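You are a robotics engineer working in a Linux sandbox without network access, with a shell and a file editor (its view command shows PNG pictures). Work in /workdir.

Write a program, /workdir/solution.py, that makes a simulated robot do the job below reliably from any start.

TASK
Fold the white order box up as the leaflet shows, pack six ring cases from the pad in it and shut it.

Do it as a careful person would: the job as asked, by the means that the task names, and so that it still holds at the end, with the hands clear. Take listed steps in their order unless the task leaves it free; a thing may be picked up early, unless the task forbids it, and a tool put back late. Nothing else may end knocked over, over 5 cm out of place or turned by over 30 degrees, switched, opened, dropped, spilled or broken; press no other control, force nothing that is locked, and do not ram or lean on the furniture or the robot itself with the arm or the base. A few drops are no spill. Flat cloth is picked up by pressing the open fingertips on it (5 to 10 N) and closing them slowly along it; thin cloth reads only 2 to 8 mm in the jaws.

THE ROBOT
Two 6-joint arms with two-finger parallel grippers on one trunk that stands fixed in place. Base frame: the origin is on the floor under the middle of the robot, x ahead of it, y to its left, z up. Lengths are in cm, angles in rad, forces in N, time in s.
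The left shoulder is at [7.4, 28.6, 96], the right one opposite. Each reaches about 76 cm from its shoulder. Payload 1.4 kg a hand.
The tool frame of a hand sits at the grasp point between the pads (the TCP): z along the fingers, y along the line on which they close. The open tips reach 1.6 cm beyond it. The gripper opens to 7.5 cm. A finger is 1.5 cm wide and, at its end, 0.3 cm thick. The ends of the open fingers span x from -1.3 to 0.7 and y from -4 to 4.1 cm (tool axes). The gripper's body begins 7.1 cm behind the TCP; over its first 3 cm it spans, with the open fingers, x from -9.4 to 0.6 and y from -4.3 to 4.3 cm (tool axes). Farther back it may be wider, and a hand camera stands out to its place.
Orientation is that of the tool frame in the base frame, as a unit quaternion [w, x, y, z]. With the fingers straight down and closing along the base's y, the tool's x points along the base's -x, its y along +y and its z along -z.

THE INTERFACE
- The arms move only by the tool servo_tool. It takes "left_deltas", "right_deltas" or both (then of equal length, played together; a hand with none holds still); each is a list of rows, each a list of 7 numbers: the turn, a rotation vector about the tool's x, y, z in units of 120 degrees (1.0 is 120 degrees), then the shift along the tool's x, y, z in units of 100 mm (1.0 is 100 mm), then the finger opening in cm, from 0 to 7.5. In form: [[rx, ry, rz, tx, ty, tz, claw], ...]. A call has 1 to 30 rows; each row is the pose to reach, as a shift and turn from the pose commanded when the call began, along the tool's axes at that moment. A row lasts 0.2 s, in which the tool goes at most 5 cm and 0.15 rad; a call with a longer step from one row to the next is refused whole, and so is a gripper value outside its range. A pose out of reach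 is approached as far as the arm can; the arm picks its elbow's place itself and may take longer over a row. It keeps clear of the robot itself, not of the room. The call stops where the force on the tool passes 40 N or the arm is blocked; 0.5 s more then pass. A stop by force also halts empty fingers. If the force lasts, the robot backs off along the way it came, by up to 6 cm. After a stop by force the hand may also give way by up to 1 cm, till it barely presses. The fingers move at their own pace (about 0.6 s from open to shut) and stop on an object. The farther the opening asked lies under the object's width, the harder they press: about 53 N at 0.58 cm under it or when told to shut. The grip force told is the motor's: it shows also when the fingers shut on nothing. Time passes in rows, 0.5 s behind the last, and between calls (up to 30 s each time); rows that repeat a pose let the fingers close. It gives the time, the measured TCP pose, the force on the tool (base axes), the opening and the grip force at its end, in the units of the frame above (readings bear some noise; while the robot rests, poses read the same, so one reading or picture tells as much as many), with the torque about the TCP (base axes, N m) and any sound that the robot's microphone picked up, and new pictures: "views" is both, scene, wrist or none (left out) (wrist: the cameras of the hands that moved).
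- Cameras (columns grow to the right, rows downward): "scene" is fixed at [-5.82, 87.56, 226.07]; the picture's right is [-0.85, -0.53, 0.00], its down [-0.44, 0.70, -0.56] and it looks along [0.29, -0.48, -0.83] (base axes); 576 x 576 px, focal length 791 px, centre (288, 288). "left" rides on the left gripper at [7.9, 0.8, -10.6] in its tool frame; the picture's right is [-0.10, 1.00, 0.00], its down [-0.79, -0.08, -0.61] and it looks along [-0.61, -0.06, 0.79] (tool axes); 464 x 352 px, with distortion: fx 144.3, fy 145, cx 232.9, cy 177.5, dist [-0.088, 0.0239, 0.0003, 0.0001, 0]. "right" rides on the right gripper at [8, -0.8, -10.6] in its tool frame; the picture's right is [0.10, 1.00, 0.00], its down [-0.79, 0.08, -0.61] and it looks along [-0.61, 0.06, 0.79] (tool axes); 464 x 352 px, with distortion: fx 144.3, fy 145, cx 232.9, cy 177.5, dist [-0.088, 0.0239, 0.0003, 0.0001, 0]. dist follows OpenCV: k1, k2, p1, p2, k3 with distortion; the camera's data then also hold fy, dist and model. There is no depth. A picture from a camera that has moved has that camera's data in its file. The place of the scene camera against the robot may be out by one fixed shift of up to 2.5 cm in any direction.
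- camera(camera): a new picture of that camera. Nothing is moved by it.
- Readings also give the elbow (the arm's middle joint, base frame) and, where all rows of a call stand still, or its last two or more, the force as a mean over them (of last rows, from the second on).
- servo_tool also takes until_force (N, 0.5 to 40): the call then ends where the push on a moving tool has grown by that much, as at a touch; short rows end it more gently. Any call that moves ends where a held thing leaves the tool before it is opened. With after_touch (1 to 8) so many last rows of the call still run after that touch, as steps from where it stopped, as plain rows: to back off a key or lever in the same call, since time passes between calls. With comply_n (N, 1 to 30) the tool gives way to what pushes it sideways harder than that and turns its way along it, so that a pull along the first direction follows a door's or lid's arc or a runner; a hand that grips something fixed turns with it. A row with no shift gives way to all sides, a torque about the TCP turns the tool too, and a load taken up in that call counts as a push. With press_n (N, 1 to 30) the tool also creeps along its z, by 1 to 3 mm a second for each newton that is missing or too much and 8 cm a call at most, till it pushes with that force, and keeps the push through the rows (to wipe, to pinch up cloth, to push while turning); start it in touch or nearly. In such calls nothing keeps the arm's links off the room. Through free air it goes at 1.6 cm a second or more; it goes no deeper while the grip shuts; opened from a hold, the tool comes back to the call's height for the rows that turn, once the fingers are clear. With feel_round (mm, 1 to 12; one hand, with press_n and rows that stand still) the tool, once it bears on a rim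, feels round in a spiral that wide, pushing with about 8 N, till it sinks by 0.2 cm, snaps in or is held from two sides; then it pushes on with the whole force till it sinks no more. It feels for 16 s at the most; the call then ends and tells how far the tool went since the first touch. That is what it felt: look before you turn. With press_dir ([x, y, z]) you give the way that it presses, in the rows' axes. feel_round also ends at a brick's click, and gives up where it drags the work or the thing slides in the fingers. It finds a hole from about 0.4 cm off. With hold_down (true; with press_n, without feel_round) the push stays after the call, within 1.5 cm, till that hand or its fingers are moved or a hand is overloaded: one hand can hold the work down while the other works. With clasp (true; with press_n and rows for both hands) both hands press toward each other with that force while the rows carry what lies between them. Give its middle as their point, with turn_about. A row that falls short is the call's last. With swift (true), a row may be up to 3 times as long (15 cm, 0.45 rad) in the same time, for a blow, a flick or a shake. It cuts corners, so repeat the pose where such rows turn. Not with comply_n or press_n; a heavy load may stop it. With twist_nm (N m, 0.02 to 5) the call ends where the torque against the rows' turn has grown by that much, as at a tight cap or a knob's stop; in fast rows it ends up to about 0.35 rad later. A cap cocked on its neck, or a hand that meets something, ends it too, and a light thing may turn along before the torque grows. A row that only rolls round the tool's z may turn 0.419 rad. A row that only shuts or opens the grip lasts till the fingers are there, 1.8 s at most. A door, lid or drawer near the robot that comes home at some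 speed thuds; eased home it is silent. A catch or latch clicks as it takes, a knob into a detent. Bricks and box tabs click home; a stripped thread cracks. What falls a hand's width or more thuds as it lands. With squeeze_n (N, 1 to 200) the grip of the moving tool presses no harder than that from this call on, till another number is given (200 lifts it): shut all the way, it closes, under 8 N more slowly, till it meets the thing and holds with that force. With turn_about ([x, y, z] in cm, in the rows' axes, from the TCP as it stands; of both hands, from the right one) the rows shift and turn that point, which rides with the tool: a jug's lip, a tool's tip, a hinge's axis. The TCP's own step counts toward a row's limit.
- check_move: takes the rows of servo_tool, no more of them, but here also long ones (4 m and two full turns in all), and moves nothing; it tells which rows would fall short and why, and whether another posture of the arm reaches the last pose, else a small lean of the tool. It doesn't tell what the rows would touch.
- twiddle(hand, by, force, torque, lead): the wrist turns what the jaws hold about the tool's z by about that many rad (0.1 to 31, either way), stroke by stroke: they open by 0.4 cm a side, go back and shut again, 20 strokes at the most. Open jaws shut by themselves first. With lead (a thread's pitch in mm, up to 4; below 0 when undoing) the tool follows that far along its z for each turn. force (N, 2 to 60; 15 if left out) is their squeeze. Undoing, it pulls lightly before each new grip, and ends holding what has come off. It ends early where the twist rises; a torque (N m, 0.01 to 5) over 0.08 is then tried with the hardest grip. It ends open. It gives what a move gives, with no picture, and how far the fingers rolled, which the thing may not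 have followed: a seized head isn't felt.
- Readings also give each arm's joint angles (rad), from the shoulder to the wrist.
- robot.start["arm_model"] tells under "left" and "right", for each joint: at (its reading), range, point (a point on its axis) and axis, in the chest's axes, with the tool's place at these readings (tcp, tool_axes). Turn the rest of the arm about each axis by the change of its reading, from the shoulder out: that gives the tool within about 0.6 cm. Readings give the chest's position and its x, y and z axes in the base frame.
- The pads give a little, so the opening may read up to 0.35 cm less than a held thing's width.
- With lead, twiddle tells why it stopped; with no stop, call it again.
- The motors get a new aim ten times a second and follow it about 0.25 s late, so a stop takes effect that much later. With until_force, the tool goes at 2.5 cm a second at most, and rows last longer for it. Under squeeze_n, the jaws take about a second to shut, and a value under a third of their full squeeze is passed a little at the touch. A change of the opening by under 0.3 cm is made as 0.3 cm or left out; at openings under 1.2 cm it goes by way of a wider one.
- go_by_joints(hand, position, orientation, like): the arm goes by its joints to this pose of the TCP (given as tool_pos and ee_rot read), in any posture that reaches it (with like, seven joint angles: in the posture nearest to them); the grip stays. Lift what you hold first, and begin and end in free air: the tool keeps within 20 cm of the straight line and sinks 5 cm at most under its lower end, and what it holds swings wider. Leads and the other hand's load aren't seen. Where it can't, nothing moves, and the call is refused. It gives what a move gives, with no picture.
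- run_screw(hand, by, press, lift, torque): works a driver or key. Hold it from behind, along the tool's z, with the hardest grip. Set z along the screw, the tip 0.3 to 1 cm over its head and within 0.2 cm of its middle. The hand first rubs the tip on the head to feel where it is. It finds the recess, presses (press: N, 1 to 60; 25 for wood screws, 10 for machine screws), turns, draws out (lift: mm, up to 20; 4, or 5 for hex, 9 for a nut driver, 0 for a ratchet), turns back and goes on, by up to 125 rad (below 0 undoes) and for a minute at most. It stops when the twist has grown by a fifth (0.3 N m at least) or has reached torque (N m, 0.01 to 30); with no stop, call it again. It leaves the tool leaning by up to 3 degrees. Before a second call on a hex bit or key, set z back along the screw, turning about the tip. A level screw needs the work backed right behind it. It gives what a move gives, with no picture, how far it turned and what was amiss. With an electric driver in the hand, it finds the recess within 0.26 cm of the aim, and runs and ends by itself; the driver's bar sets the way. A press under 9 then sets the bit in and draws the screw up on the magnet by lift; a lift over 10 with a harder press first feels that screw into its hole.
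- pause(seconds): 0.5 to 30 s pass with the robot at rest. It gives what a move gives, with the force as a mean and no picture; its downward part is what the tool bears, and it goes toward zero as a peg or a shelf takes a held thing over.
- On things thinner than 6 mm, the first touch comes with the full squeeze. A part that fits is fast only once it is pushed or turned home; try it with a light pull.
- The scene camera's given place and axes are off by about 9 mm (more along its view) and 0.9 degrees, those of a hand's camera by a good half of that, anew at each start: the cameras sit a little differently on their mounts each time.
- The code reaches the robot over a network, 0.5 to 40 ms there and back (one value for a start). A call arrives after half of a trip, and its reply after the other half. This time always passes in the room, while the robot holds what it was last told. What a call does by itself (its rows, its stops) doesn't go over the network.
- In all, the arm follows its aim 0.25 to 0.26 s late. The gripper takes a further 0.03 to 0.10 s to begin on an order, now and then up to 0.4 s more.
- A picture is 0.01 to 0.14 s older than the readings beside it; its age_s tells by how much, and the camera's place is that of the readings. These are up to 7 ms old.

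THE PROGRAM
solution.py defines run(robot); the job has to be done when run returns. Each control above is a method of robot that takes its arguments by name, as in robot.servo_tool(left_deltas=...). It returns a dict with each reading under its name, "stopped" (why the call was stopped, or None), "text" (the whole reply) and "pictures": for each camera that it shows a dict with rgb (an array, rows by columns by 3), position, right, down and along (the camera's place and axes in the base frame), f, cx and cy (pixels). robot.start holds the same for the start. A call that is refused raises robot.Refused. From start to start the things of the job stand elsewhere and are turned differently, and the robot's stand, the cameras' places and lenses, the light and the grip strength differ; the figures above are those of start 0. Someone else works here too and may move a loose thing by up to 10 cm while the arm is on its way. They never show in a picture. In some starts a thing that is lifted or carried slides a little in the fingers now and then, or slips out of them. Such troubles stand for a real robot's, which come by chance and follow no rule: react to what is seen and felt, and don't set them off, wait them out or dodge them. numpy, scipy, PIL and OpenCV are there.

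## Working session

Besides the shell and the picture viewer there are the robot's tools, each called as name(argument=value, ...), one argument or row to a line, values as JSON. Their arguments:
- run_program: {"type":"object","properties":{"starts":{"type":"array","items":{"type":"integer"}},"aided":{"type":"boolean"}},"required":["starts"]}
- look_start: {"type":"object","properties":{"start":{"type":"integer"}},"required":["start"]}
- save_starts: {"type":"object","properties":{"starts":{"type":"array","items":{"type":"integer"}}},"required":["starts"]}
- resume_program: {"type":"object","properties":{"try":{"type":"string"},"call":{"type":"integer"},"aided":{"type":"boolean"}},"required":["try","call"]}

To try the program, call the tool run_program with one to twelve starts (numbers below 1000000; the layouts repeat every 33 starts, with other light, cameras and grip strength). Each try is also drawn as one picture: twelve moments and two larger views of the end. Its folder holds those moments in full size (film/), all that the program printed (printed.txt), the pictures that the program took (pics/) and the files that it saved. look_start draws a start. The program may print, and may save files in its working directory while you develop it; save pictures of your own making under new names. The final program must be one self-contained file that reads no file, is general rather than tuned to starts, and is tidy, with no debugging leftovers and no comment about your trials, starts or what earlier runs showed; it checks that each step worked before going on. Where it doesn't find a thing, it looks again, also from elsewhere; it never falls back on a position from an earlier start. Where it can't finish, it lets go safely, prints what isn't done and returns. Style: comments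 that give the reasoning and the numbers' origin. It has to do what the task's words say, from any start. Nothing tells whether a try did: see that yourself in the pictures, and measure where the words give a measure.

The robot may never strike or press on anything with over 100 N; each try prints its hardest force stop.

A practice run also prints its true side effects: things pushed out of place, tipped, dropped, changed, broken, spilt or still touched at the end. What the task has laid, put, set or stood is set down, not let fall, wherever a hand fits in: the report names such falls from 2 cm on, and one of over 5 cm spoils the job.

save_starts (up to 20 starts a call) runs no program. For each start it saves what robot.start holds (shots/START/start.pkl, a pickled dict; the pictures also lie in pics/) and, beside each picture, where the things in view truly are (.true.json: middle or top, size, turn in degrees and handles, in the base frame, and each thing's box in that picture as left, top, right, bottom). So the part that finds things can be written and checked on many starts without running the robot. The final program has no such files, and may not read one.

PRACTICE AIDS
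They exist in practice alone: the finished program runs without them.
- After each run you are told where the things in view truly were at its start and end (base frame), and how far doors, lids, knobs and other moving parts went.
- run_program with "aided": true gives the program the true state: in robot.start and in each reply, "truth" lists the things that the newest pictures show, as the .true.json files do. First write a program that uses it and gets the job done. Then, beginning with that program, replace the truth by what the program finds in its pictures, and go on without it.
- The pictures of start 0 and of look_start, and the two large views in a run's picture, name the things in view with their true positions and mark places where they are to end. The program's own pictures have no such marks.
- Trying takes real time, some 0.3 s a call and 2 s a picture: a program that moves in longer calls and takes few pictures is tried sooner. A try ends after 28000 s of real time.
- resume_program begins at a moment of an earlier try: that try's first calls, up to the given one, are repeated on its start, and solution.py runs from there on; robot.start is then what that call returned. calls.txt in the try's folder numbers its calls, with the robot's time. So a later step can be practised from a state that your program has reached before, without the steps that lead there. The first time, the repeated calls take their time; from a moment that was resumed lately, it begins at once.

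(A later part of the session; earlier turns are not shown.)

```bash
cd /workdir; ls; cat xlib.py
```

```text
exp1.py
exp10.py
exp11.py
exp12.py
exp2.py
exp3.py
exp4.py
exp5.py
exp6.py
exp7.py
exp8.py
exp9.py
pics
runs
sheet.py
shots
solution.py
start0
steps.py
t1.py
t2.py
t3.py
t4.py
t5.py
t6.py
tmp
tools.py
vis.py
xlib.py
import numpy as np, cv2, pickle, time
from scipy.spatial.transform import Rotation as Rot
np.set_printoptions(precision=2, suppress=True, linewidth=200)
def q2R(q): return Rot.from_quat([q[1],q[2],q[3],q[0]]).as_matrix()
def R2q(R):
    q=Rot.from_matrix(R).as_quat(); return [float(q[3]),float(q[0]),float(q[1]),float(q[2])]
def unit(v):
    v=np.asarray(v,float); return v/np.linalg.norm(v)
def frame(z,y=None,x=None):
    z=unit(z)
    if y is not None:
        y=np.asarray(y,float); y=unit(y-z*(y@z)); x=np.cross(y,z)
    else:
        x=np.asarray(x,float); x=unit(x-z*(x@z)); y=np.cross(z,x)
    return np.column_stack([x,y,z])
def Rz(a): return Rot.from_euler('z',a,degrees=True).as_matrix()
def Rx(a): return Rot.from_euler('x',a,degrees=True).as_matrix()
def Ry(a): return Rot.from_euler('y',a,degrees=True).as_matrix()
DOWN=np.diag([-1.,1,-1])
class X:
    def __init__(s,robot):
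        s.r=robot; s.last=robot.start
        s.cmd={h:(np.array(s.last[h+'_tool_pos']),q2R(s.last[h+'_ee_rot'])) for h in('left','right')}
        s.claw={h:min(7.5,s.last[h+'_gripper_width']) for h in('left','right')}
    def pose(s,h): return np.array(s.last[h+'_tool_pos']),q2R(s.last[h+'_ee_rot'])
    def rows(s,h,path,n=None):
        p0,R0=s.cmd[h]; out=[]
        for p,R,c in path:
            out.append(list(Rot.from_matrix(R0.T@R).as_rotvec()/np.radians(120))+list(R0.T@(p-p0)/10)+[c])
        return [[float(v) for v in r] for r in out]
    def line(s,h,p,R=None,c=None,step=3.0,ang=0.12,n=None):
        p0,R0=s.cmd[h]; R=R0 if R is None else R; c=s.claw[h] if c is None else c; p=np.asarray(p,float)
        rv=Rot.from_matrix(R0.T@R).as_rotvec()
        n=n or int(max(1,np.ceil(np.linalg.norm(p-p0)/step),np.ceil(np.linalg.norm(rv)/ang)))
        return [(p0+(p-p0)*k/n,R0@Rot.from_rotvec(rv*k/n).as_matrix(),c) for k in range(1,n+1)]
    def play(s,paths,**kw):
        n=max(len(p) for p in paths.values())
        for h,p in paths.items():
            m=min(margin(h,a,b) for a,b,_ in p)
            if m<0: print('WARNING margin',h,m)
        for i in range(0,n,30):
            a={}
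            for h,p in paths.items():
                seg=(p+[p[-1]]*(n-len(p)))[i:i+30]
                a[h+'_deltas']=s.rows(h,seg); 
                s._n=getattr(s,'_n',{}); s._n[h]=seg[-1]
            k=dict(kw)
            if i+30<n: k.pop('views',None)
            s.last=s.r.servo_tool(**a,**{u:v for u,v in k.items() if v is not None})
            for h in paths:
                s.cmd[h]=s._n[h][:2]; s.claw[h]=s._n[h][2]
            short=[l for l in s.last['text'].split('\n') if 'out of reach' in l]
            if s.last['stopped'] or short:
                print('STOP',s.last['stopped'],short)
                for h in paths: s.cmd[h]=s.pose(h)
                break
        return s.last
    def move(s,h,p,R=None,c=None,step=3.0,ang=0.12,**kw):
        return s.play({h:s.line(h,p,R,c,step,ang)},**kw)
    def show(s,h,tag=''):
        p,R=s.pose(h); pc,Rc=s.cmd[h]
        print(tag,h[0],s.last['t'],'p',p,'e',p-pc,'r',np.degrees(Rot.from_matrix(R@Rc.T).as_rotvec()).round(1),'F',s.last[h+'_ft_force'],'w',s.last[h+'_gripper_width'],'g',s.last[h+'_grasp_force'])
QLO=np.array([-2.583,-1.536,0.035,-1.536,0.035,-2.059]); QHI=np.array([3.019,2.059,3.054,1.536,3.107,2.059])
def ik(h,p,R):
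    sg=1 if h=='right' else -1
    W=p-4.4*R[:,0]-16.64*R[:,2]-np.array([6,-30*sg,96.])
    az=np.arctan2(W[1],W[0]); er=np.array([np.cos(az),np.sin(az),0]); et=np.array([-er[1],er[0],0])
    z=R[:,2]; ph=np.arctan2(z@er,z[2])%(2*np.pi)
    d=er*np.sin(ph)+np.array([0,0,1.])*np.cos(ph)
    P=W-7.4*d; r=P@er-2.0; hgt=P[2]; D=np.hypot(r,hgt); a,b=26.4,25.23
    c=(D*D-a*a-b*b)/(2*a*b)
    if abs(c)>1: return None
    e=np.arccos(c); q2=np.arctan2(r,hgt)-np.arctan2(b*np.sin(e),a+b*np.cos(e)); q4=e+0.2402; q5=ph-q2-q4
    lat=np.arcsin(np.clip(z@et,-1,1)); q6=np.pi/2+sg*lat*Q6S
    n=np.cross(d,et)
    x0=-n if n@er*0+1 else n
    x0=np.cross(et,d); y0=np.cross(z,x0)
    q7=sg*np.arctan2(R[:,0]@y0,R[:,0]@x0)
    return np.array([sg*az,q2,q4,q5,q6,q7])
Q6S=-1
def margin(h,p,R):
    q=ik(h,np.asarray(p,float),R)
    if q is None: return -1
    return min((q-QLO).min(),(QHI-q).min(),q[2]-0.45)
def tr(r,tag=''):
    T=r.get('truth',[]); s=''
    for t in T:
        n=t['name']
        if n=='white order box': s=f"box {t['centre']} yaw {t['yaw']} tilt {t['tilt']} "+s
        elif 'now' in t: s+=' %s=%.0f'%(''.join(w[0].upper()+w[1:2] for w in n.split()[3:]),t['now'])
    print('   ',tag,s)
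def tipose(tip,R,s=0,w=0,x=-0.3):
    return np.asarray(tip,float)-R@np.array([x,s*w/2,1.6])
def boxframe(r):
    b=[t for t in r['truth'] if t['name']=='white order box'][0]
    B=Rz(b['yaw']); o=np.array(b['centre'][:2]+[75.])
    return B,o
def ang(r,name):
    for t in r['truth']:
        if t['name']=='white order box '+name: return t['now']
def fk(h,q,jac=False):
    sg=1 if h=='right' else -1
    az=sg*q[0]; er=np.array([np.cos(az),np.sin(az),0]); et=np.array([-er[1],er[0],0]); ez=np.array([0,0,1.])
    dv=lambda a:er*np.sin(a)+ez*np.cos(a)
    P1=np.array([6,-30*sg,96.]); P2=P1+2*er; P3=P2+26.4*dv(q[1]); P4=P3+25.23*dv(q[1]+q[2]-.2402)
    d=dv(q[1]+q[2]+q[3]); W=P4+7.4*d; x0=np.cross(et,d); lat=(q[4]-np.pi/2)*sg*Q6S
    z=d*np.cos(lat)+et*np.sin(lat); y0=np.cross(z,x0); x=x0*np.cos(sg*q[5])+y0*np.sin(sg*q[5])
    R=np.column_stack([x,np.cross(z,x),z]); p=W+4.4*x+16.64*z
    if not jac: return p,R
    ax=[sg*ez,et,et,et,-x0*sg*Q6S,sg*z]; pt=[P1,P2,P3,P4,W,W]
    return p,R,np.array([np.r_[np.cross(a,p-o),a] for a,o in zip(ax,pt)]).T
def joints(r,h): return np.delete(np.array(r[h+'_joint angles']),2)
KQ=np.array([75,75,75,10,10,10.])
def loaded(h,p,R,F,at):
    """command that leaves the tool at (p,R) while it pushes with F at the point 'at'"""
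    q=ik(h,p,R)
    if q is None: raise ValueError('reach %s'%p)
    if not np.any(F): return p,R
    _,_,J=fk(h,q,True); F=np.asarray(F,float)
    return fk(h,q+J.T@np.r_[F,np.cross(at-p,F)]/100/KQ)
def densify(start,way):
    out=[]; p0,R0=start
    for p,R,c in way:
        rv=Rot.from_matrix(R0.T@R).as_rotvec()
        n=int(max(1,np.ceil(np.linalg.norm(p-p0)/4.5),np.ceil(np.linalg.norm(rv)/.145)))
        out+=[(p0+(p-p0)*k/n,R0@Rot.from_rotvec(rv*k/n).as_matrix(),c) for k in range(1,n+1)]; p0,R0=p,R
    return out
def run_way(x,h,way,**k): return x.play({h:densify(x.cmd[h],way)},**k)
class Crease:
    def __init__(s,x,h,B,o,at,u,L,sd=None,z0=0.3):
        s.x,s.h,s.L,s.at,s.ub,s.z0=x,h,L,np.array([*at,0.]),np.array([*u,0.]),z0; s.place(B,o)
        if sd is None:
            best=-9
            for sd in(1,-1):
                s.sd=sd; m=min(margin(h,*s.pose(-2,.3,a,7)[:2]) for a in(0,20))
                if m>best: best,b=m,sd
            sd=b
        s.sd=sd
    def place(s,B,o): s.o=o+B@s.at; s.u=B@s.ub; s.B,s.ob=B,o
    def pose(s,u,z,al,w,ref=1,F=0,on=None,c=None,H=0):
        """ref: 1 inner tip, 0 middle, -1 outer tip; al>0 leans the hand inward"""
        a=np.radians(al); ez=np.array([0,0,1.]); cdir=s.u*np.cos(a)+ez*np.sin(a); zt=s.u*np.sin(a)-ez*np.cos(a)
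        R=frame(zt,y=s.sd*cdir); mid=s.o+s.u*u+ez*z+cdir*ref*w/2
        p=mid-R@[-.3,0,1.6]; on=ref if on is None else on
        if F: p,R=loaded(s.h,p,R,-F*ez-H*s.u,mid-cdir*on*(w/2+.15))
        return p,R,w if c is None else c
    def now(s):
        r=s.x.last; p,R=s.x.pose(s.h); w=r[s.h+'_gripper_width']; cdir=s.sd*R[:,1]
        t=p+R@[-.3,0,1.6]-cdir*w/2-s.o
        return t@s.u,t[2],np.degrees(np.arcsin(cdir[2])),w
    def go(s,way,tag='',name=None,**k):
        r=run_way(s.x,s.h,way,**k)
        if 'truth' in r and tag:
            old=s.B,s.ob
            try: s.place(*boxframe(r))
            except IndexError: pass
            print(tag,'t',r['t'],'u %.2f z %.2f al %.1f w %.2f'%s.now(),'Fz',r[s.h+'_ft_force'][2],'g',r[s.h+'_grasp_force'],'ang',ang(r,s.name),'moved',(s.ob-old[1])[:2].round(1))
            s.place(*old)
        return r
def travel(x,h,p,R,c=None,**k):
    q0=ik(h,*x.cmd[h]); q1=ik(h,p,R); c=x.claw[h] if c is None else c
    if q0 is None: q0=joints(x.last,h)
    n=int(np.ceil(max(abs(q1-q0)@[.5,.5,.4,.2,.1,0]/.045,(abs(q1-q0)[[0,4,5]].sum()+abs((q1-q0)[1:4].sum()))/.14,1)))
    return run_way(x,h,[(*fk(h,q0+(q1-q0)*i/n),c) for i in range(1,n+1)],**k)
```

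```bash
cd /workdir; cat steps.py; cat exp11.py; cat exp12.py
```

```text
def edge_geo(L,d,th):
    return np.array([d+.3+L*np.cos(th)+.15*np.sin(th),L*np.sin(th)-.15*np.cos(th)-.15])
def follow(L,d,th0,a0,al):
    f=lambda a:np.array([-np.sin(np.radians(a)),np.cos(np.radians(a))]); c=lambda a:np.array([np.cos(np.radians(a)),np.sin(np.radians(a))])
    hh=edge_geo(L,d,th0)@f(a0)
    for t in np.radians(np.arange(0,120,.5)):
        if edge_geo(L,d,t)@f(al)>=hh: break
    return edge_geo(L,d,t)@c(al)-edge_geo(L,d,th0)@c(a0)
def setdown(C,F,d,a0=-6):
    P=C.pose; um=3.75-d
    C.go([P(um,1.5,a0,7.5,0)]*2+[P(um,.8,a0,7.5,0),P(um,.2,a0,7.5,0)]+[P(um,.15,a0,7.5,0,F=f*F) for f in(.35,.7,1)],'')
def lift(C,F=18,amax=28,dd=.1,trace=False):
    x=C.x; P=C.pose; h=C.h; L=C.L
    C.place(*boxframe(x.last)); th=np.radians(C.angle())
    w=L*np.cos(th)+dd; um=L*np.cos(th)-w/2; a0=-5
    C.go([P(um,1.5,a0,7.5,0)]*2+[P(um,.8,a0,7.5,0),P(um,.2,a0,7.5,0)]+[P(um,.15,a0,7.5,0,F=f*F) for f in(.35,.7,1)]+[P(um,.15,a0,w,0,F=F)]*2,'close')
    u,z,al,w0=C.now()
    A=list(np.arange(1,amax,7))+[amax]
    if trace:
        for a in A: C.go([P(u,.3+.3*np.sin(np.radians(a)),a,w,F=F)],'pivot')
    else: C.go([P(u,.3+.3*np.sin(np.radians(a)),a,w,F=F) for a in A+[amax]*4],'pivot')
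    u,_,_,w=C.now()
    C.go([P(u,.4,amax,w+1,F=F/2),P(u,.4,amax-7,7.5,F=F/2),P(u,.4,amax/2,7.5,F=5),P(u,1.5,0,7.5)],'open')
def erect(C,F=5):
    x=C.x; P=C.pose; L=C.L; C.place(*boxframe(x.last)); th=np.radians(C.angle())
    hh=L*np.sin(th); d=min(2.4,6.7-L*np.cos(th))
    setdown(C,10,d)
    way=[P(L*np.cos(th)-v,.3,-2.3,v,F=10,on=.3) for v in(6,5)]
    for w in(4.4,3.8,3.2,2.6,2.1,1.7,1.3,.9,.6,.3):
        t=max(th,np.arctan2(hh+.3,w-.3))
        way.append(P(L*np.cos(t)+.15,max(0,L*np.sin(t)-hh),0,w,-1,F=F,on=1))
    way+=[P(0,L-hh+.6,0,0,0)]*3+[P(0,L-hh,0,0,0)]
    r=C.go(way,'erect')
    if r['stopped']: C.go(way[-6:],'erect')
    C.r=L-hh
    return C.angle()>70
def tilt(C,al,hold=8):
    P=C.pose; r=C.r
    C.go([P(-r*np.sin(np.radians(a)),r*np.cos(np.radians(a)),a,0,0,F=3) for a in list(np.linspace(0,al,5)[1:])+[al]*hold],'tilt')
def release(C,al=0):
    P=C.pose; r=C.r
    C.go([P(0,r,0,0,0)]*2+[P(.5,r,0,3,0),P(1,r,0,6,0)]+[P(1,r,0,7.5,0)]*2+[P(1,r+4,0,7.5,0)],'release')
def carry(C,B,o,n=14):
    B0,o0=C.B,C.ob; rv=Rot.from_matrix(B0.T@B).as_rotvec(); way=[]
    for k in np.r_[np.linspace(0,1,n+1)[1:],1,1]:
        C.place(B0@Rot.from_rotvec(rv*k).as_matrix(),o0+(o-o0)*k); way.append(C.pose(0,C.r,0,0,0))
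    C.go(way,'carry')
def crease(x,h,name,at,u,L,**k):
    C=Crease(x,h,*boxframe(x.last),at,u,L,**k); C.name=name; C.angle=lambda:ang(x.last,name); return C
def vgap(L,d,th,al):
    th,al=np.radians([th,al]); c=np.array([np.cos(al),np.sin(al)]); n=np.array([np.sin(th),-np.cos(th)])
    root=np.array([d,-.15])+.15*n
    if th<np.pi/2+al: return (root+L*np.array([np.cos(th),np.sin(th)]))@c
    return root@n/(c@n)
def vee(C,d,al=33,top=165,F=12,trace=False,hold=5):
    x=C.x; P=C.pose; L=C.L; C.place(*boxframe(x.last)); th0=C.angle()
    d=min(d,6.9-L*np.cos(np.radians(th0)))
    way=[P(-d,6,0,7.5),P(-d,3,0,7.5),P(-d,1.5,0,7.5),P(-d,.9,0,7.5),P(-d,.3,0,7.5)]+[P(-d,.3,0,7.5,F=f*F) for f in(.5,1)]
    C.go(way,'down'); way=[]
    for th in np.r_[np.arange(th0,top,9),[top]*hold]:
        a=al*np.clip((th-th0+4)/(100-th0),0,1); way.append(P(-d,.3,a,vgap(L,d,th,a),F=F))
    if trace:
        for i in range(0,len(way),2): C.go(way[i:i+2],'vee',views='wrist' if i>len(way)-3 else None)
    else: C.go(way,'vee')
    C.go([P(-d,.3,al,w,F=F) for w in(3,4.5,6,7.5)]+[P(-d,.3,al/2,7.5,F=F/2),P(-d,1,al/4,7.5),P(-d+1,4,0,7.5),P(-d+1,7,0,7.5)],'open')
S=lambda a:np.sin(np.radians(a)); K=lambda a:np.cos(np.radians(a))
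def press_over(C,top=160,al=38):
    P=C.pose; r=C.r; C.place(*boxframe(C.x.last))
    tip=lambda th,al,w,F:P(r*K(th)+.15*S(th),.15+r*S(th)-.15*K(th),al,w,-1,F=F)
    way=[P(-r*S(b),r*K(b),b,0,0,F=3) for b in np.linspace(0,al,6)[1:]]+[tip(90+al,al,0,8)]*3
    C.go(way,'tilt')
    way=[tip(90+al,al,w,8) for w in(.6,.6,1.3,1.3,2,2,2.7,2.7)]
    way+=[tip(90+al+(top-90-al)*k,al+(4-al)*k,2.7,6) for k in np.linspace(0,1,9)[1:]]+[tip(top,4,2.7,6)]*5
    C.go(way,'over')
    C.go([tip(th,0,2.7,0) for th in(145,130,115)]+[P(0,r+1,0,2.7,-1),P(.5,8,0,2.7,-1)],'up')
def fold(x,h,name,at,u,L,top=160,to=None):
    C=crease(x,h,name,at,u,L); print(name,C.sd)
    travel(x,h,*C.pose(-1.8,10,0,7.5),views='both')
    for i in range(3):
        lift(C,dd=.1-.2*i)
        if erect(C): break
        C.go([C.pose(2,4,0,7.5,0)]*2,'fail')
    if to:
        C.place(*boxframe(x.last)); carry(C,*to)
    press_over(C,top)
def ear(x,h,sx,sy,top=150):
    name=('left','right')[sx>0]+(' front ear',' back ear')[sy>0]
    B,o=boxframe(x.last); L=6.18 if sy<0 else 5.53; r=3.8; H=np.array([sx*10.15,sy*7.82,0]); best=-9
    def pose(th,z,w,sd,F=0):
        e=np.array([-sx*S(th),sy*K(th),0]); R=frame([0,0,-1],x=B@e*sd); tip=o+B@(H+r*e)+[0,0,z]; p=tip-R@[-.3,0,1.6]
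        return (*(loaded(h,p,R,[0,0,-F],tip) if F else (p,R)),w)
    def score(sd):
        q=[ik(h,*pose(t,3,0,sd)[:2]) for t in range(0,top+1,10)]
        return -1 if any(v is None for v in q) else min(min((v-QLO).min(),(QHI-v).min()) for v in q)
    sd=max((1,-1),key=score); print(name,sd,score(sd))
    travel(x,h,*pose(0,9,4,sd),views='both')
    B,o=boxframe(x.last)
    r_=run_way(x,h,[pose(0,z,4,sd) for z in(7,5,3.5,2.8,2.8)]+[pose(0,2.8,w,sd) for w in(2.5,1.2,0,0,0)]); x.show(h,'clamp'); tr(r_)
    r_=run_way(x,h,[pose(t,2.8,0,sd,3) for t in list(np.linspace(0,top,20))+[top]*5]); x.show(h,'roll'); tr(r_)
    r_=run_way(x,h,[pose(t,2.8,0,sd) for t in np.linspace(top,90,9)]+[pose(90,2.8,2,sd)]*2+[pose(90,z,2,sd) for z in(5,9)]); tr(r_)
def lift(C,F=16,amax=28,a0=-3,bias=.5):
    x=C.x; P=C.pose; h=C.h; L=C.L
    C.place(*boxframe(x.last)); th=np.radians(C.angle())
    w=L*np.cos(th)+.15; um=L*np.cos(th)-w/2-bias
    C.go([P(um,1.5,a0,7.5,0)]*2+[P(um,.8,a0,7.5,0),P(um,.2,a0,7.5,0)]+[P(um,.15,a0,7.5,0,F=f*F) for f in(.35,.7,1)]+[P(um,.15,a0,w+.35,0,F=F)]*2,'close')
    u,z,al,w0=C.now()
    A=list(np.arange(0,amax,7))+[amax]
    C.go([P(u,.3+.3*S(a),a,w,F=F) for a in A+[amax]*4],'pivot')
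    u,_,_,w=C.now()
    C.go([P(u,.4,amax,w+1,F=F/2),P(u,.4,amax-7,7.5,F=F/2),P(u,.4,amax/2,7.5,F=5),P(u,1.5,0,7.5)],'open')
def overbend(C,top=170,al=40,av=30,F=13):
    P=C.pose; r=C.r; L=C.L; h=C.h; C.place(*boxframe(C.x.last))
    lean=lambda b:P(-r*S(b),r*K(b),b,0,0,F=4*S(b)/S(40))
    while margin(h,*lean(al)[:2])<.03: al-=2
    C.go([lean(b) for b in list(np.linspace(0,al,6)[1:])+[al]*4],'tilt')
    d=min(L+.2,5.)
    way=[lean(b) for b in np.linspace(al,0,6)[1:]]+[P(.5,r,0,3,0),P(0,r-.5,0,5,0),P(3.75-d,r-1,0,7.5,0)]
    way+=[P(-d,1.5,0,7.5),P(-d,.9,0,7.5),P(-d,.3,0,7.5)]+[P(-d,.3,0,7.5,F=f*F) for f in(.5,1)]
    C.go(way,'down'); way=[]
    for th in np.r_[np.arange(72,top,7),[top]*5]:
        a=av*np.clip((th-72)/(112-72),0,1); way.append(P(-d,.3,a,vgap(L,d,th,a),F=F))
    C.go(way,'vee')
    C.go([P(-d,.3,av,w,F=F) for w in(3,4.5,6)]+[P(-d,.3,av*.7,7,F=F/2),P(-d,.5,av*.4,7.5,F=F/4),P(-d,1.5,av/8,7.5),P(-d+1,4,0,7.5),P(-d+1,8,0,7.5)],'open')
def fold(x,h,name,at,u,L,top=170,to=None):
    C=crease(x,h,name,at,u,L); print(name,C.sd)
    travel(x,h,*C.pose(-1.8,10,0,7.5),views='both')
    for i in range(3):
        lift(C)
        if erect(C): break
        C.go([C.pose(2,4,0,7.5,0)]*2,'fail')
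    if to:
        C.place(*boxframe(x.last)); carry(C,*to)
    overbend(C,top)
def lift(C,F=16,amax=28,a0=-3,bias=.4):
    x=C.x; P=C.pose; h=C.h; L=C.L
    C.place(*boxframe(x.last)); th=np.radians(C.angle())
    w=L*np.cos(th)+.6; um=L*np.cos(th)-w/2-bias
    C.go([P(um,1.5,a0,7.5,0)]*2+[P(um,.8,a0,7.5,0),P(um,.2,a0,7.5,0)]+[P(um,.15,a0,7.5,0,F=f*F) for f in(.35,.7,1)]+[P(um,.15,a0,w,0,F=F)]*2,'close')
    u,z,al,w0=C.now(); way=[]
    for a,dw in((0,0),(4,0),(8,.31),(12,.31),(16,.31),(20,.62),(24,.62),(28,.62),(28,.62),(28,.62),(28,.62)):
        way.append(P(u+dw,.3+.3*S(a),a,w-dw,F=F,H=2))
    C.go(way,'pivot')
    u,_,_,w=C.now()
    C.go([P(u,.4,amax,w+1,F=F/2),P(u,.4,amax-7,7.5,F=F/2),P(u,.4,amax/2,7.5,F=5),P(u,1.5,0,7.5)],'open')
def lift(C,F=16,amax=30,a0=-2.5,a=.4,sq=.5):
    x=C.x; P=C.pose; h=C.h; L=C.L
    C.place(*boxframe(x.last)); th=C.angle(); e=L*K(th); w=e-a; ap=-8
    O=lambda u,z,al,w,F=0,on=-1,H=0:P(u,z,al,w,-1,F=F,on=on,H=H)
    way=[O(e+1.2,z,ap,w) for z in(3,1.5,1.5,.8,.2)]+[O(e+1.2,0,ap,w,3)]+[O(e+u,0,ap,w,3,H=1) for u in(.4,-.4,-.8,-.8)]
    C.go(way,'edge'); u,z,al,w0=C.now(); e=u+w0*K(al)
    way=[O(e,0,al,w,f*F,on,H=1) for al,f,on in((-6,.4,-.5),(-4,.7,0),(a0,1,.3))]+[O(e,0,a0,w-sq,F,.3,H=1)]*2
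    C.go(way,'close'); u,z,al,w0=C.now(); a=L*K(th)-w0; u-=a
    C.go([P(u+a*K(t)-.15*S(t),.15+a*S(t)+.15*K(t),t-3,w-sq,F=F) for t in list(np.arange(3,amax+3,5))+[amax+3]*6],'pivot')
    C.go([P(u+a*K(amax),.3+a*S(amax),amax,w+.6,F=F/3),P(u,.8,amax-7,6,F=2),P(u-1,.8,amax/2,7.5),P(u-1.5,1.5,0,7.5)],'open')
def run(robot):
    x=X(robot); h='left'
    fold(x,h,'left side',(-10.15,0),(-1,0),4.93,170,(Rz(-10),np.array([38.5,14,75])))
    fold(x,h,'right side',(10.15,0),(1,0),4.93,170)
    for sx,sy in((1,-1),(-1,-1),(-1,1),(1,1)): ear(x,h,sx,sy)
    x.last=robot.camera(camera='scene'); tr(x.last)
def run(robot):
    x=X(robot); h='left'
    C=crease(x,h,'left side',(-10.15,0),(-1,0),4.93,sd=-1); P=C.pose; L=C.L; F=16
    for a0,w0,st,H in((-3,.2,7,0),(-3,.2,7,3),(-3,.2,3.5,0),(-3,.2,3.5,3),(-3,.6,3.5,3),(-3,.6,3.5,5),(-3,1.2,3.5,5),(-1,.2,3.5,3),(-5,.2,3.5,3)):
        C.place(*boxframe(x.last)); um=L/2-.3; print('--',a0,w0,st,H,C.angle())
        C.go([P(um,1.5,a0,7.5,0)]*2+[P(um,.8,a0,7.5,0),P(um,.2,a0,7.5,0)]+[P(um,.15,a0,7.5,0,F=f*F) for f in(.35,.7,1)]+[P(um,.15,a0,L+w0,0,F=F,H=H)]*2,'close')
        u,z,al,_=C.now()
        C.go([P(u,.3+.3*S(a),a,L+w0,F=F,H=H) for a in np.arange(0,28.1,st)],'piv')
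        C.go([P(u,.3,20,7.5,F=F/2),P(u,.3,10,7.5,F=F/2),P(u,1.5,0,7.5),P(u,3,0,7.5),P(4,3,0,1,0)],'rest')
        C.place(*boxframe(x.last))
        C.go([P(3.5,3,0,1,0),P(3.5,2,0,1,0),P(3.5,1.2,0,1,0),P(3.5,.6,0,1,0)]+[P(3.5,.3,0,1,0,F=8)]*6+[P(3.5,1.5,0,7.5,0)],'')
```

```bash
cd /workdir; cat vis.py; cat tools.py; cat sheet.py
```

```text
import numpy as np, cv2
from scipy.spatial.transform import Rotation as Rot
TH=0.3
def _mirror(pts): return [(-x,y) for x,y in pts][::-1]
def _sym(pts): return list(pts)+_mirror(pts)
PANELS={}
def _add(name,parent,pivot,axis,poly): PANELS[name]=(parent,np.array([*pivot,TH/2]),np.array([*axis,0.]),np.array(poly,float))
_add('base',None,(0,0),(1,0),_sym([(10.15,-8.16),(10.15,8.16)]))
_add('front','base',(0,-8.16),(-1,0),_sym([(10.3,-13.05),(10.3,-8.16)]))
_add('top','front',(0,-13.05),(-1,0),_sym([(9.9,-13.75),(9.9,-13.05)]))
_add('inner','top',(0,-13.75),(-1,0),_sym([(3.85,-18.55),(3.95,-18.85),(7.2,-18.85),(7.3,-18.55),(9.6,-18.55),(9.9,-13.75)]))
_add('back','base',(0,8.16),(1,0),_sym([(10.2,8.16),(10.2,12.96)]))
_add('lid','back',(0,12.96),(1,0),_sym([(9.76,12.96),(9.76,28.35)]))
_add('flap','lid',(0,28.35),(1,0),_sym([(9.22,28.35),(8.1,32.35)]))
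for _n,_s in (('R',1),('L',-1)):
    _m=(lambda p:p) if _s>0 else _mirror
    _add('side'+_n,'base',(10.15*_s,0),(0,-_s),_m([(10.15,-7.82),(15.08,-7.82),(15.08,7.82),(10.15,7.82)]))
    _add('earF'+_n,'side'+_n,(0,-7.82),(-1,0),_m([(10.55,-14.0),(13.95,-14.0),(14.9,-12.0),(14.9,-7.82),(10.55,-7.82)]))
    _add('earB'+_n,'side'+_n,(0,7.82),(1,0),_m([(10.55,7.82),(14.9,7.82),(14.9,11.4),(13.95,13.35),(10.55,13.35)]))
    _add('wing'+_n,'lid',(9.76*_s,0),(0,-_s),_m([(9.76,13.6),(11.2,14.2),(12.2,15.3),(13.9,18.2),(13.9,26.0),(9.76,27.6)]))
def panel_poses(ang):
    T={}
    for n,(par,piv,ax,_) in PANELS.items():
        if par is None: T[n]=(np.eye(3),np.zeros(3)); continue
        R=Rot.from_rotvec(ax*np.radians(ang.get(n,0.))).as_matrix(); Rp,tp=T[par]
        T[n]=(Rp@R,Rp@(piv-R@piv)+tp)
    return T
def cam_project(pic,q):
    z=np.maximum(q[...,2],1e-3); x=q[...,0]/z; y=q[...,1]/z
    if 'dist' in pic:
        k1,k2,p1,p2,_=pic['dist']; r2=np.minimum(x*x+y*y,9); s=1+k1*r2+k2*r2*r2
        x,y=x*s+2*p1*x*y+p2*(r2+2*x*x), y*s+p1*(r2+2*y*y)+2*p2*x*y
    return np.stack([pic['f']*x+pic['cx'],pic.get('fy',pic['f'])*y+pic['cy']],-1)+PIXOFF
PIXOFF=-0.5
def cam_pose(pic):
    R=np.column_stack([pic['right'],pic['down'],pic['along']]); u,_,v=np.linalg.svd(R)
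    return u@v,np.array(pic['position'],float)
def inside(poly,xy):
    x,y=xy[:,0:1],xy[:,1:2]; a=poly; b=np.roll(poly,-1,0)
    c=((a[:,1]>y)!=(b[:,1]>y))&(x<(b[:,0]-a[:,0])*(y-a[:,1])/(b[:,1]-a[:,1]+1e-12)+a[:,0])
    return c.sum(1)%2==1
def outline(step=0.5):
    P=[];D=[]
    for n,(_,_,_,poly) in PANELS.items():
        for a,b in zip(poly,np.roll(poly,-1,0)):
            L=np.linalg.norm(b-a); d=(b-a)/L; nr=np.array([d[1],-d[0]]); k=int(L/step)
            if k==0: continue
            p=a+d*((np.arange(k)+.5)/k*L)[:,None]
            ok=np.ones(k,bool)
            for m,(_,_,_,po) in PANELS.items():
                for o in(.1,.6,1.2): ok&=~inside(po,p+o*nr)
            P+=list(p[ok]); D+=[nr]*ok.sum()
    return np.array(P),np.array(D)
def sample(g,uv):
    uv=uv.astype(np.float32); return cv2.remap(g,uv[...,0],uv[...,1],cv2.INTER_LINEAR,borderMode=cv2.BORDER_REPLICATE)
def fit_flat(pic,Rc,pc,ranges=(14,10,6,4,3,2,2),dbg=None):
    """camera pose (Rc,pc) in the box frame"""
    P,N=outline(); P=np.c_[P,np.full(len(P),TH)]; N=np.c_[N,np.zeros(len(N))]; Tn=np.cross(N,[0,0,1.])
    g=cv2.GaussianBlur(pic['rgb'].astype(np.float32)[:,:,[0,2]].mean(2),(0,0),0.7); H,W=g.shape
    hi=np.percentile(g,90)
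    for rg in ranges:
        f=lambda R,p,X:cam_project(pic,(X-p)@R)
        Q=P.copy(); 
        uv=f(Rc,pc,Q); t=f(Rc,pc,Q+.05*Tn)-uv; t/=np.linalg.norm(t,axis=1)[:,None]+1e-9
        n=np.c_[t[:,1],-t[:,0]]; n*=np.sign(((f(Rc,pc,Q+.05*N)-uv)*n).sum(1))[:,None]
        s=np.arange(-rg-1.5,rg+1.6,.25); pr=sample(g,uv[:,None]+n[:,None]*s[None,:,None])
        gr=pr[:,:-4]-pr[:,4:]; sc=s[2:-2]; k=np.argmax(gr[:,4:-4],1)+4; i=np.arange(len(k))
        a,b,c=gr[i,k-1],gr[i,k],gr[i,k+1]; off=sc[k]+.25*np.clip(.5*(a-c)/(a-2*b+c-1e-6),-1,1)
        ok=(((Q-pc)@Rc)[:,2]>2)&(uv[:,0]>3)&(uv[:,0]<W-4)&(uv[:,1]>3)&(uv[:,1]<H-4)&(b>.04*hi)&(pr.min(1)>.3*hi)
        tgt=uv+n*off[:,None]; x=np.zeros(6)
        def res(x): return ((f(Rc@Rot.from_rotvec(x[:3]).as_matrix(),pc+x[3:],Q[ok])-tgt[ok])*n[ok]).sum(1)
        for it in range(5):
            r=res(x); J=np.column_stack([(res(x+e*1e-4)-r)/1e-4 for e in np.eye(6)])
            w=1/(1+(r/max(.4,rg*.25/(1+it)))**2); x-=np.linalg.solve(J.T@(J*w[:,None])+np.diag([100]*3+[.1]*3),J.T@(w*r))
        r=res(x); Rc=Rc@Rot.from_rotvec(x[:3]).as_matrix(); pc=pc+x[3:]
    return Rc,pc,np.median(abs(r)),ok.sum(),(Q[ok],N[ok],r)
def draw(pic,Rc,pc,ang,s=2):
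    im=cv2.resize(pic['rgb'][:,:,::-1],None,fx=s,fy=s,interpolation=cv2.INTER_CUBIC); T=panel_poses(ang)
    for n,(_,_,_,poly) in PANELS.items():
        for a,b in zip(poly,np.roll(poly,-1,0)):
            p=np.linspace(a,b,max(2,int(np.linalg.norm(b-a)*2))); q=((np.c_[p,np.full(len(p),TH)]@T[n][0].T+T[n][1])-pc)@Rc
            for u in cam_project(pic,q[q[:,2]>1]):
                if abs(u).max()<2000: cv2.circle(im,tuple(np.round((u+.5)*s-.5).astype(int)),1,(0,0,255),-1)
    return im
import json,pickle,numpy as np,cv2
np.set_printoptions(precision=2, suppress=True, linewidth=200)
def truth(i):
    T=[]
    for c in ['scene','left','right']:
        for t in json.load(open(f'/workdir/shots/{i}/pics/000_{c}.true.json'))['things']:
            if not any(u['name']==t['name'] and u.get('centre')==t.get('centre') for u in T): T.append(t)
    return T
def start(i): return pickle.load(open(f'/workdir/shots/{i}/start.pkl','rb'))
def loadpic(path):
    d=json.load(open(path.replace('.png','.json')))
    d={k:(np.array(v) if isinstance(v,list) else v) for k,v in d.items()}
    d['rgb']=cv2.imread(path)[:,:,::-1].copy(); return d
def proj(pic,P):
    R=np.array([pic['right'],pic['down'],pic['along']]); q=(P-pic['position'])@R.T
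    x=q[...,0]/q[...,2]; y=q[...,1]/q[...,2]
    if 'dist' in pic:
        k1,k2,p1,p2,k3=pic['dist']; r2=x*x+y*y; s=1+k1*r2+k2*r2**2+k3*r2**3
        x,y=x*s+2*p1*x*y+p2*(r2+2*x*x), y*s+p1*(r2+2*y*y)+2*p2*x*y
    return np.stack([pic['f']*x+pic['cx'],pic.get('fy',pic['f'])*y+pic['cy']],-1)
import sys,cv2,numpy as np,glob,os
def sheet(files,cols=3,w=640,out='/workdir/tmp/a.png',crop=None):
    ims=[]
    for f in files:
        im=cv2.imread(f) if isinstance(f,str) else f
        if crop: im=im[crop[1]:crop[3],crop[0]:crop[2]]
        im=cv2.resize(im,(w,int(im.shape[0]*w/im.shape[1])),interpolation=cv2.INTER_CUBIC if w>im.shape[1] else cv2.INTER_AREA)
        if isinstance(f,str): cv2.putText(im,os.path.basename(f)[:-4],(3,14),0,.5,(0,255,255),1)
        ims.append(im)
    rows=[]
    for i in range(0,len(ims),cols):
        r=ims[i:i+cols]; h=max(x.shape[0] for x in r)
        r=[np.pad(x,((0,h-x.shape[0]),(0,0),(0,0))) for x in r]+[np.zeros((h,w,3),np.uint8)]*(cols-len(r))
        rows.append(np.hstack(r))
    cv2.imwrite(out,np.vstack(rows))
if __name__=='__main__':
    run=sorted(glob.glob(f'/workdir/runs/{sys.argv[1]}*'))[-1]
    cols,w=int(sys.argv[2]),int(sys.argv[3]); a=sys.argv[4:]; crop=None
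    if a[0].startswith('c='): crop=[int(v) for v in a[0][2:].split(',')]; a=a[1:]
    fs=[]
    for p in a: fs+=sorted(glob.glob(f'{run}/pics/{p}*.png'))
    sheet(fs,cols,w,crop=crop)
```

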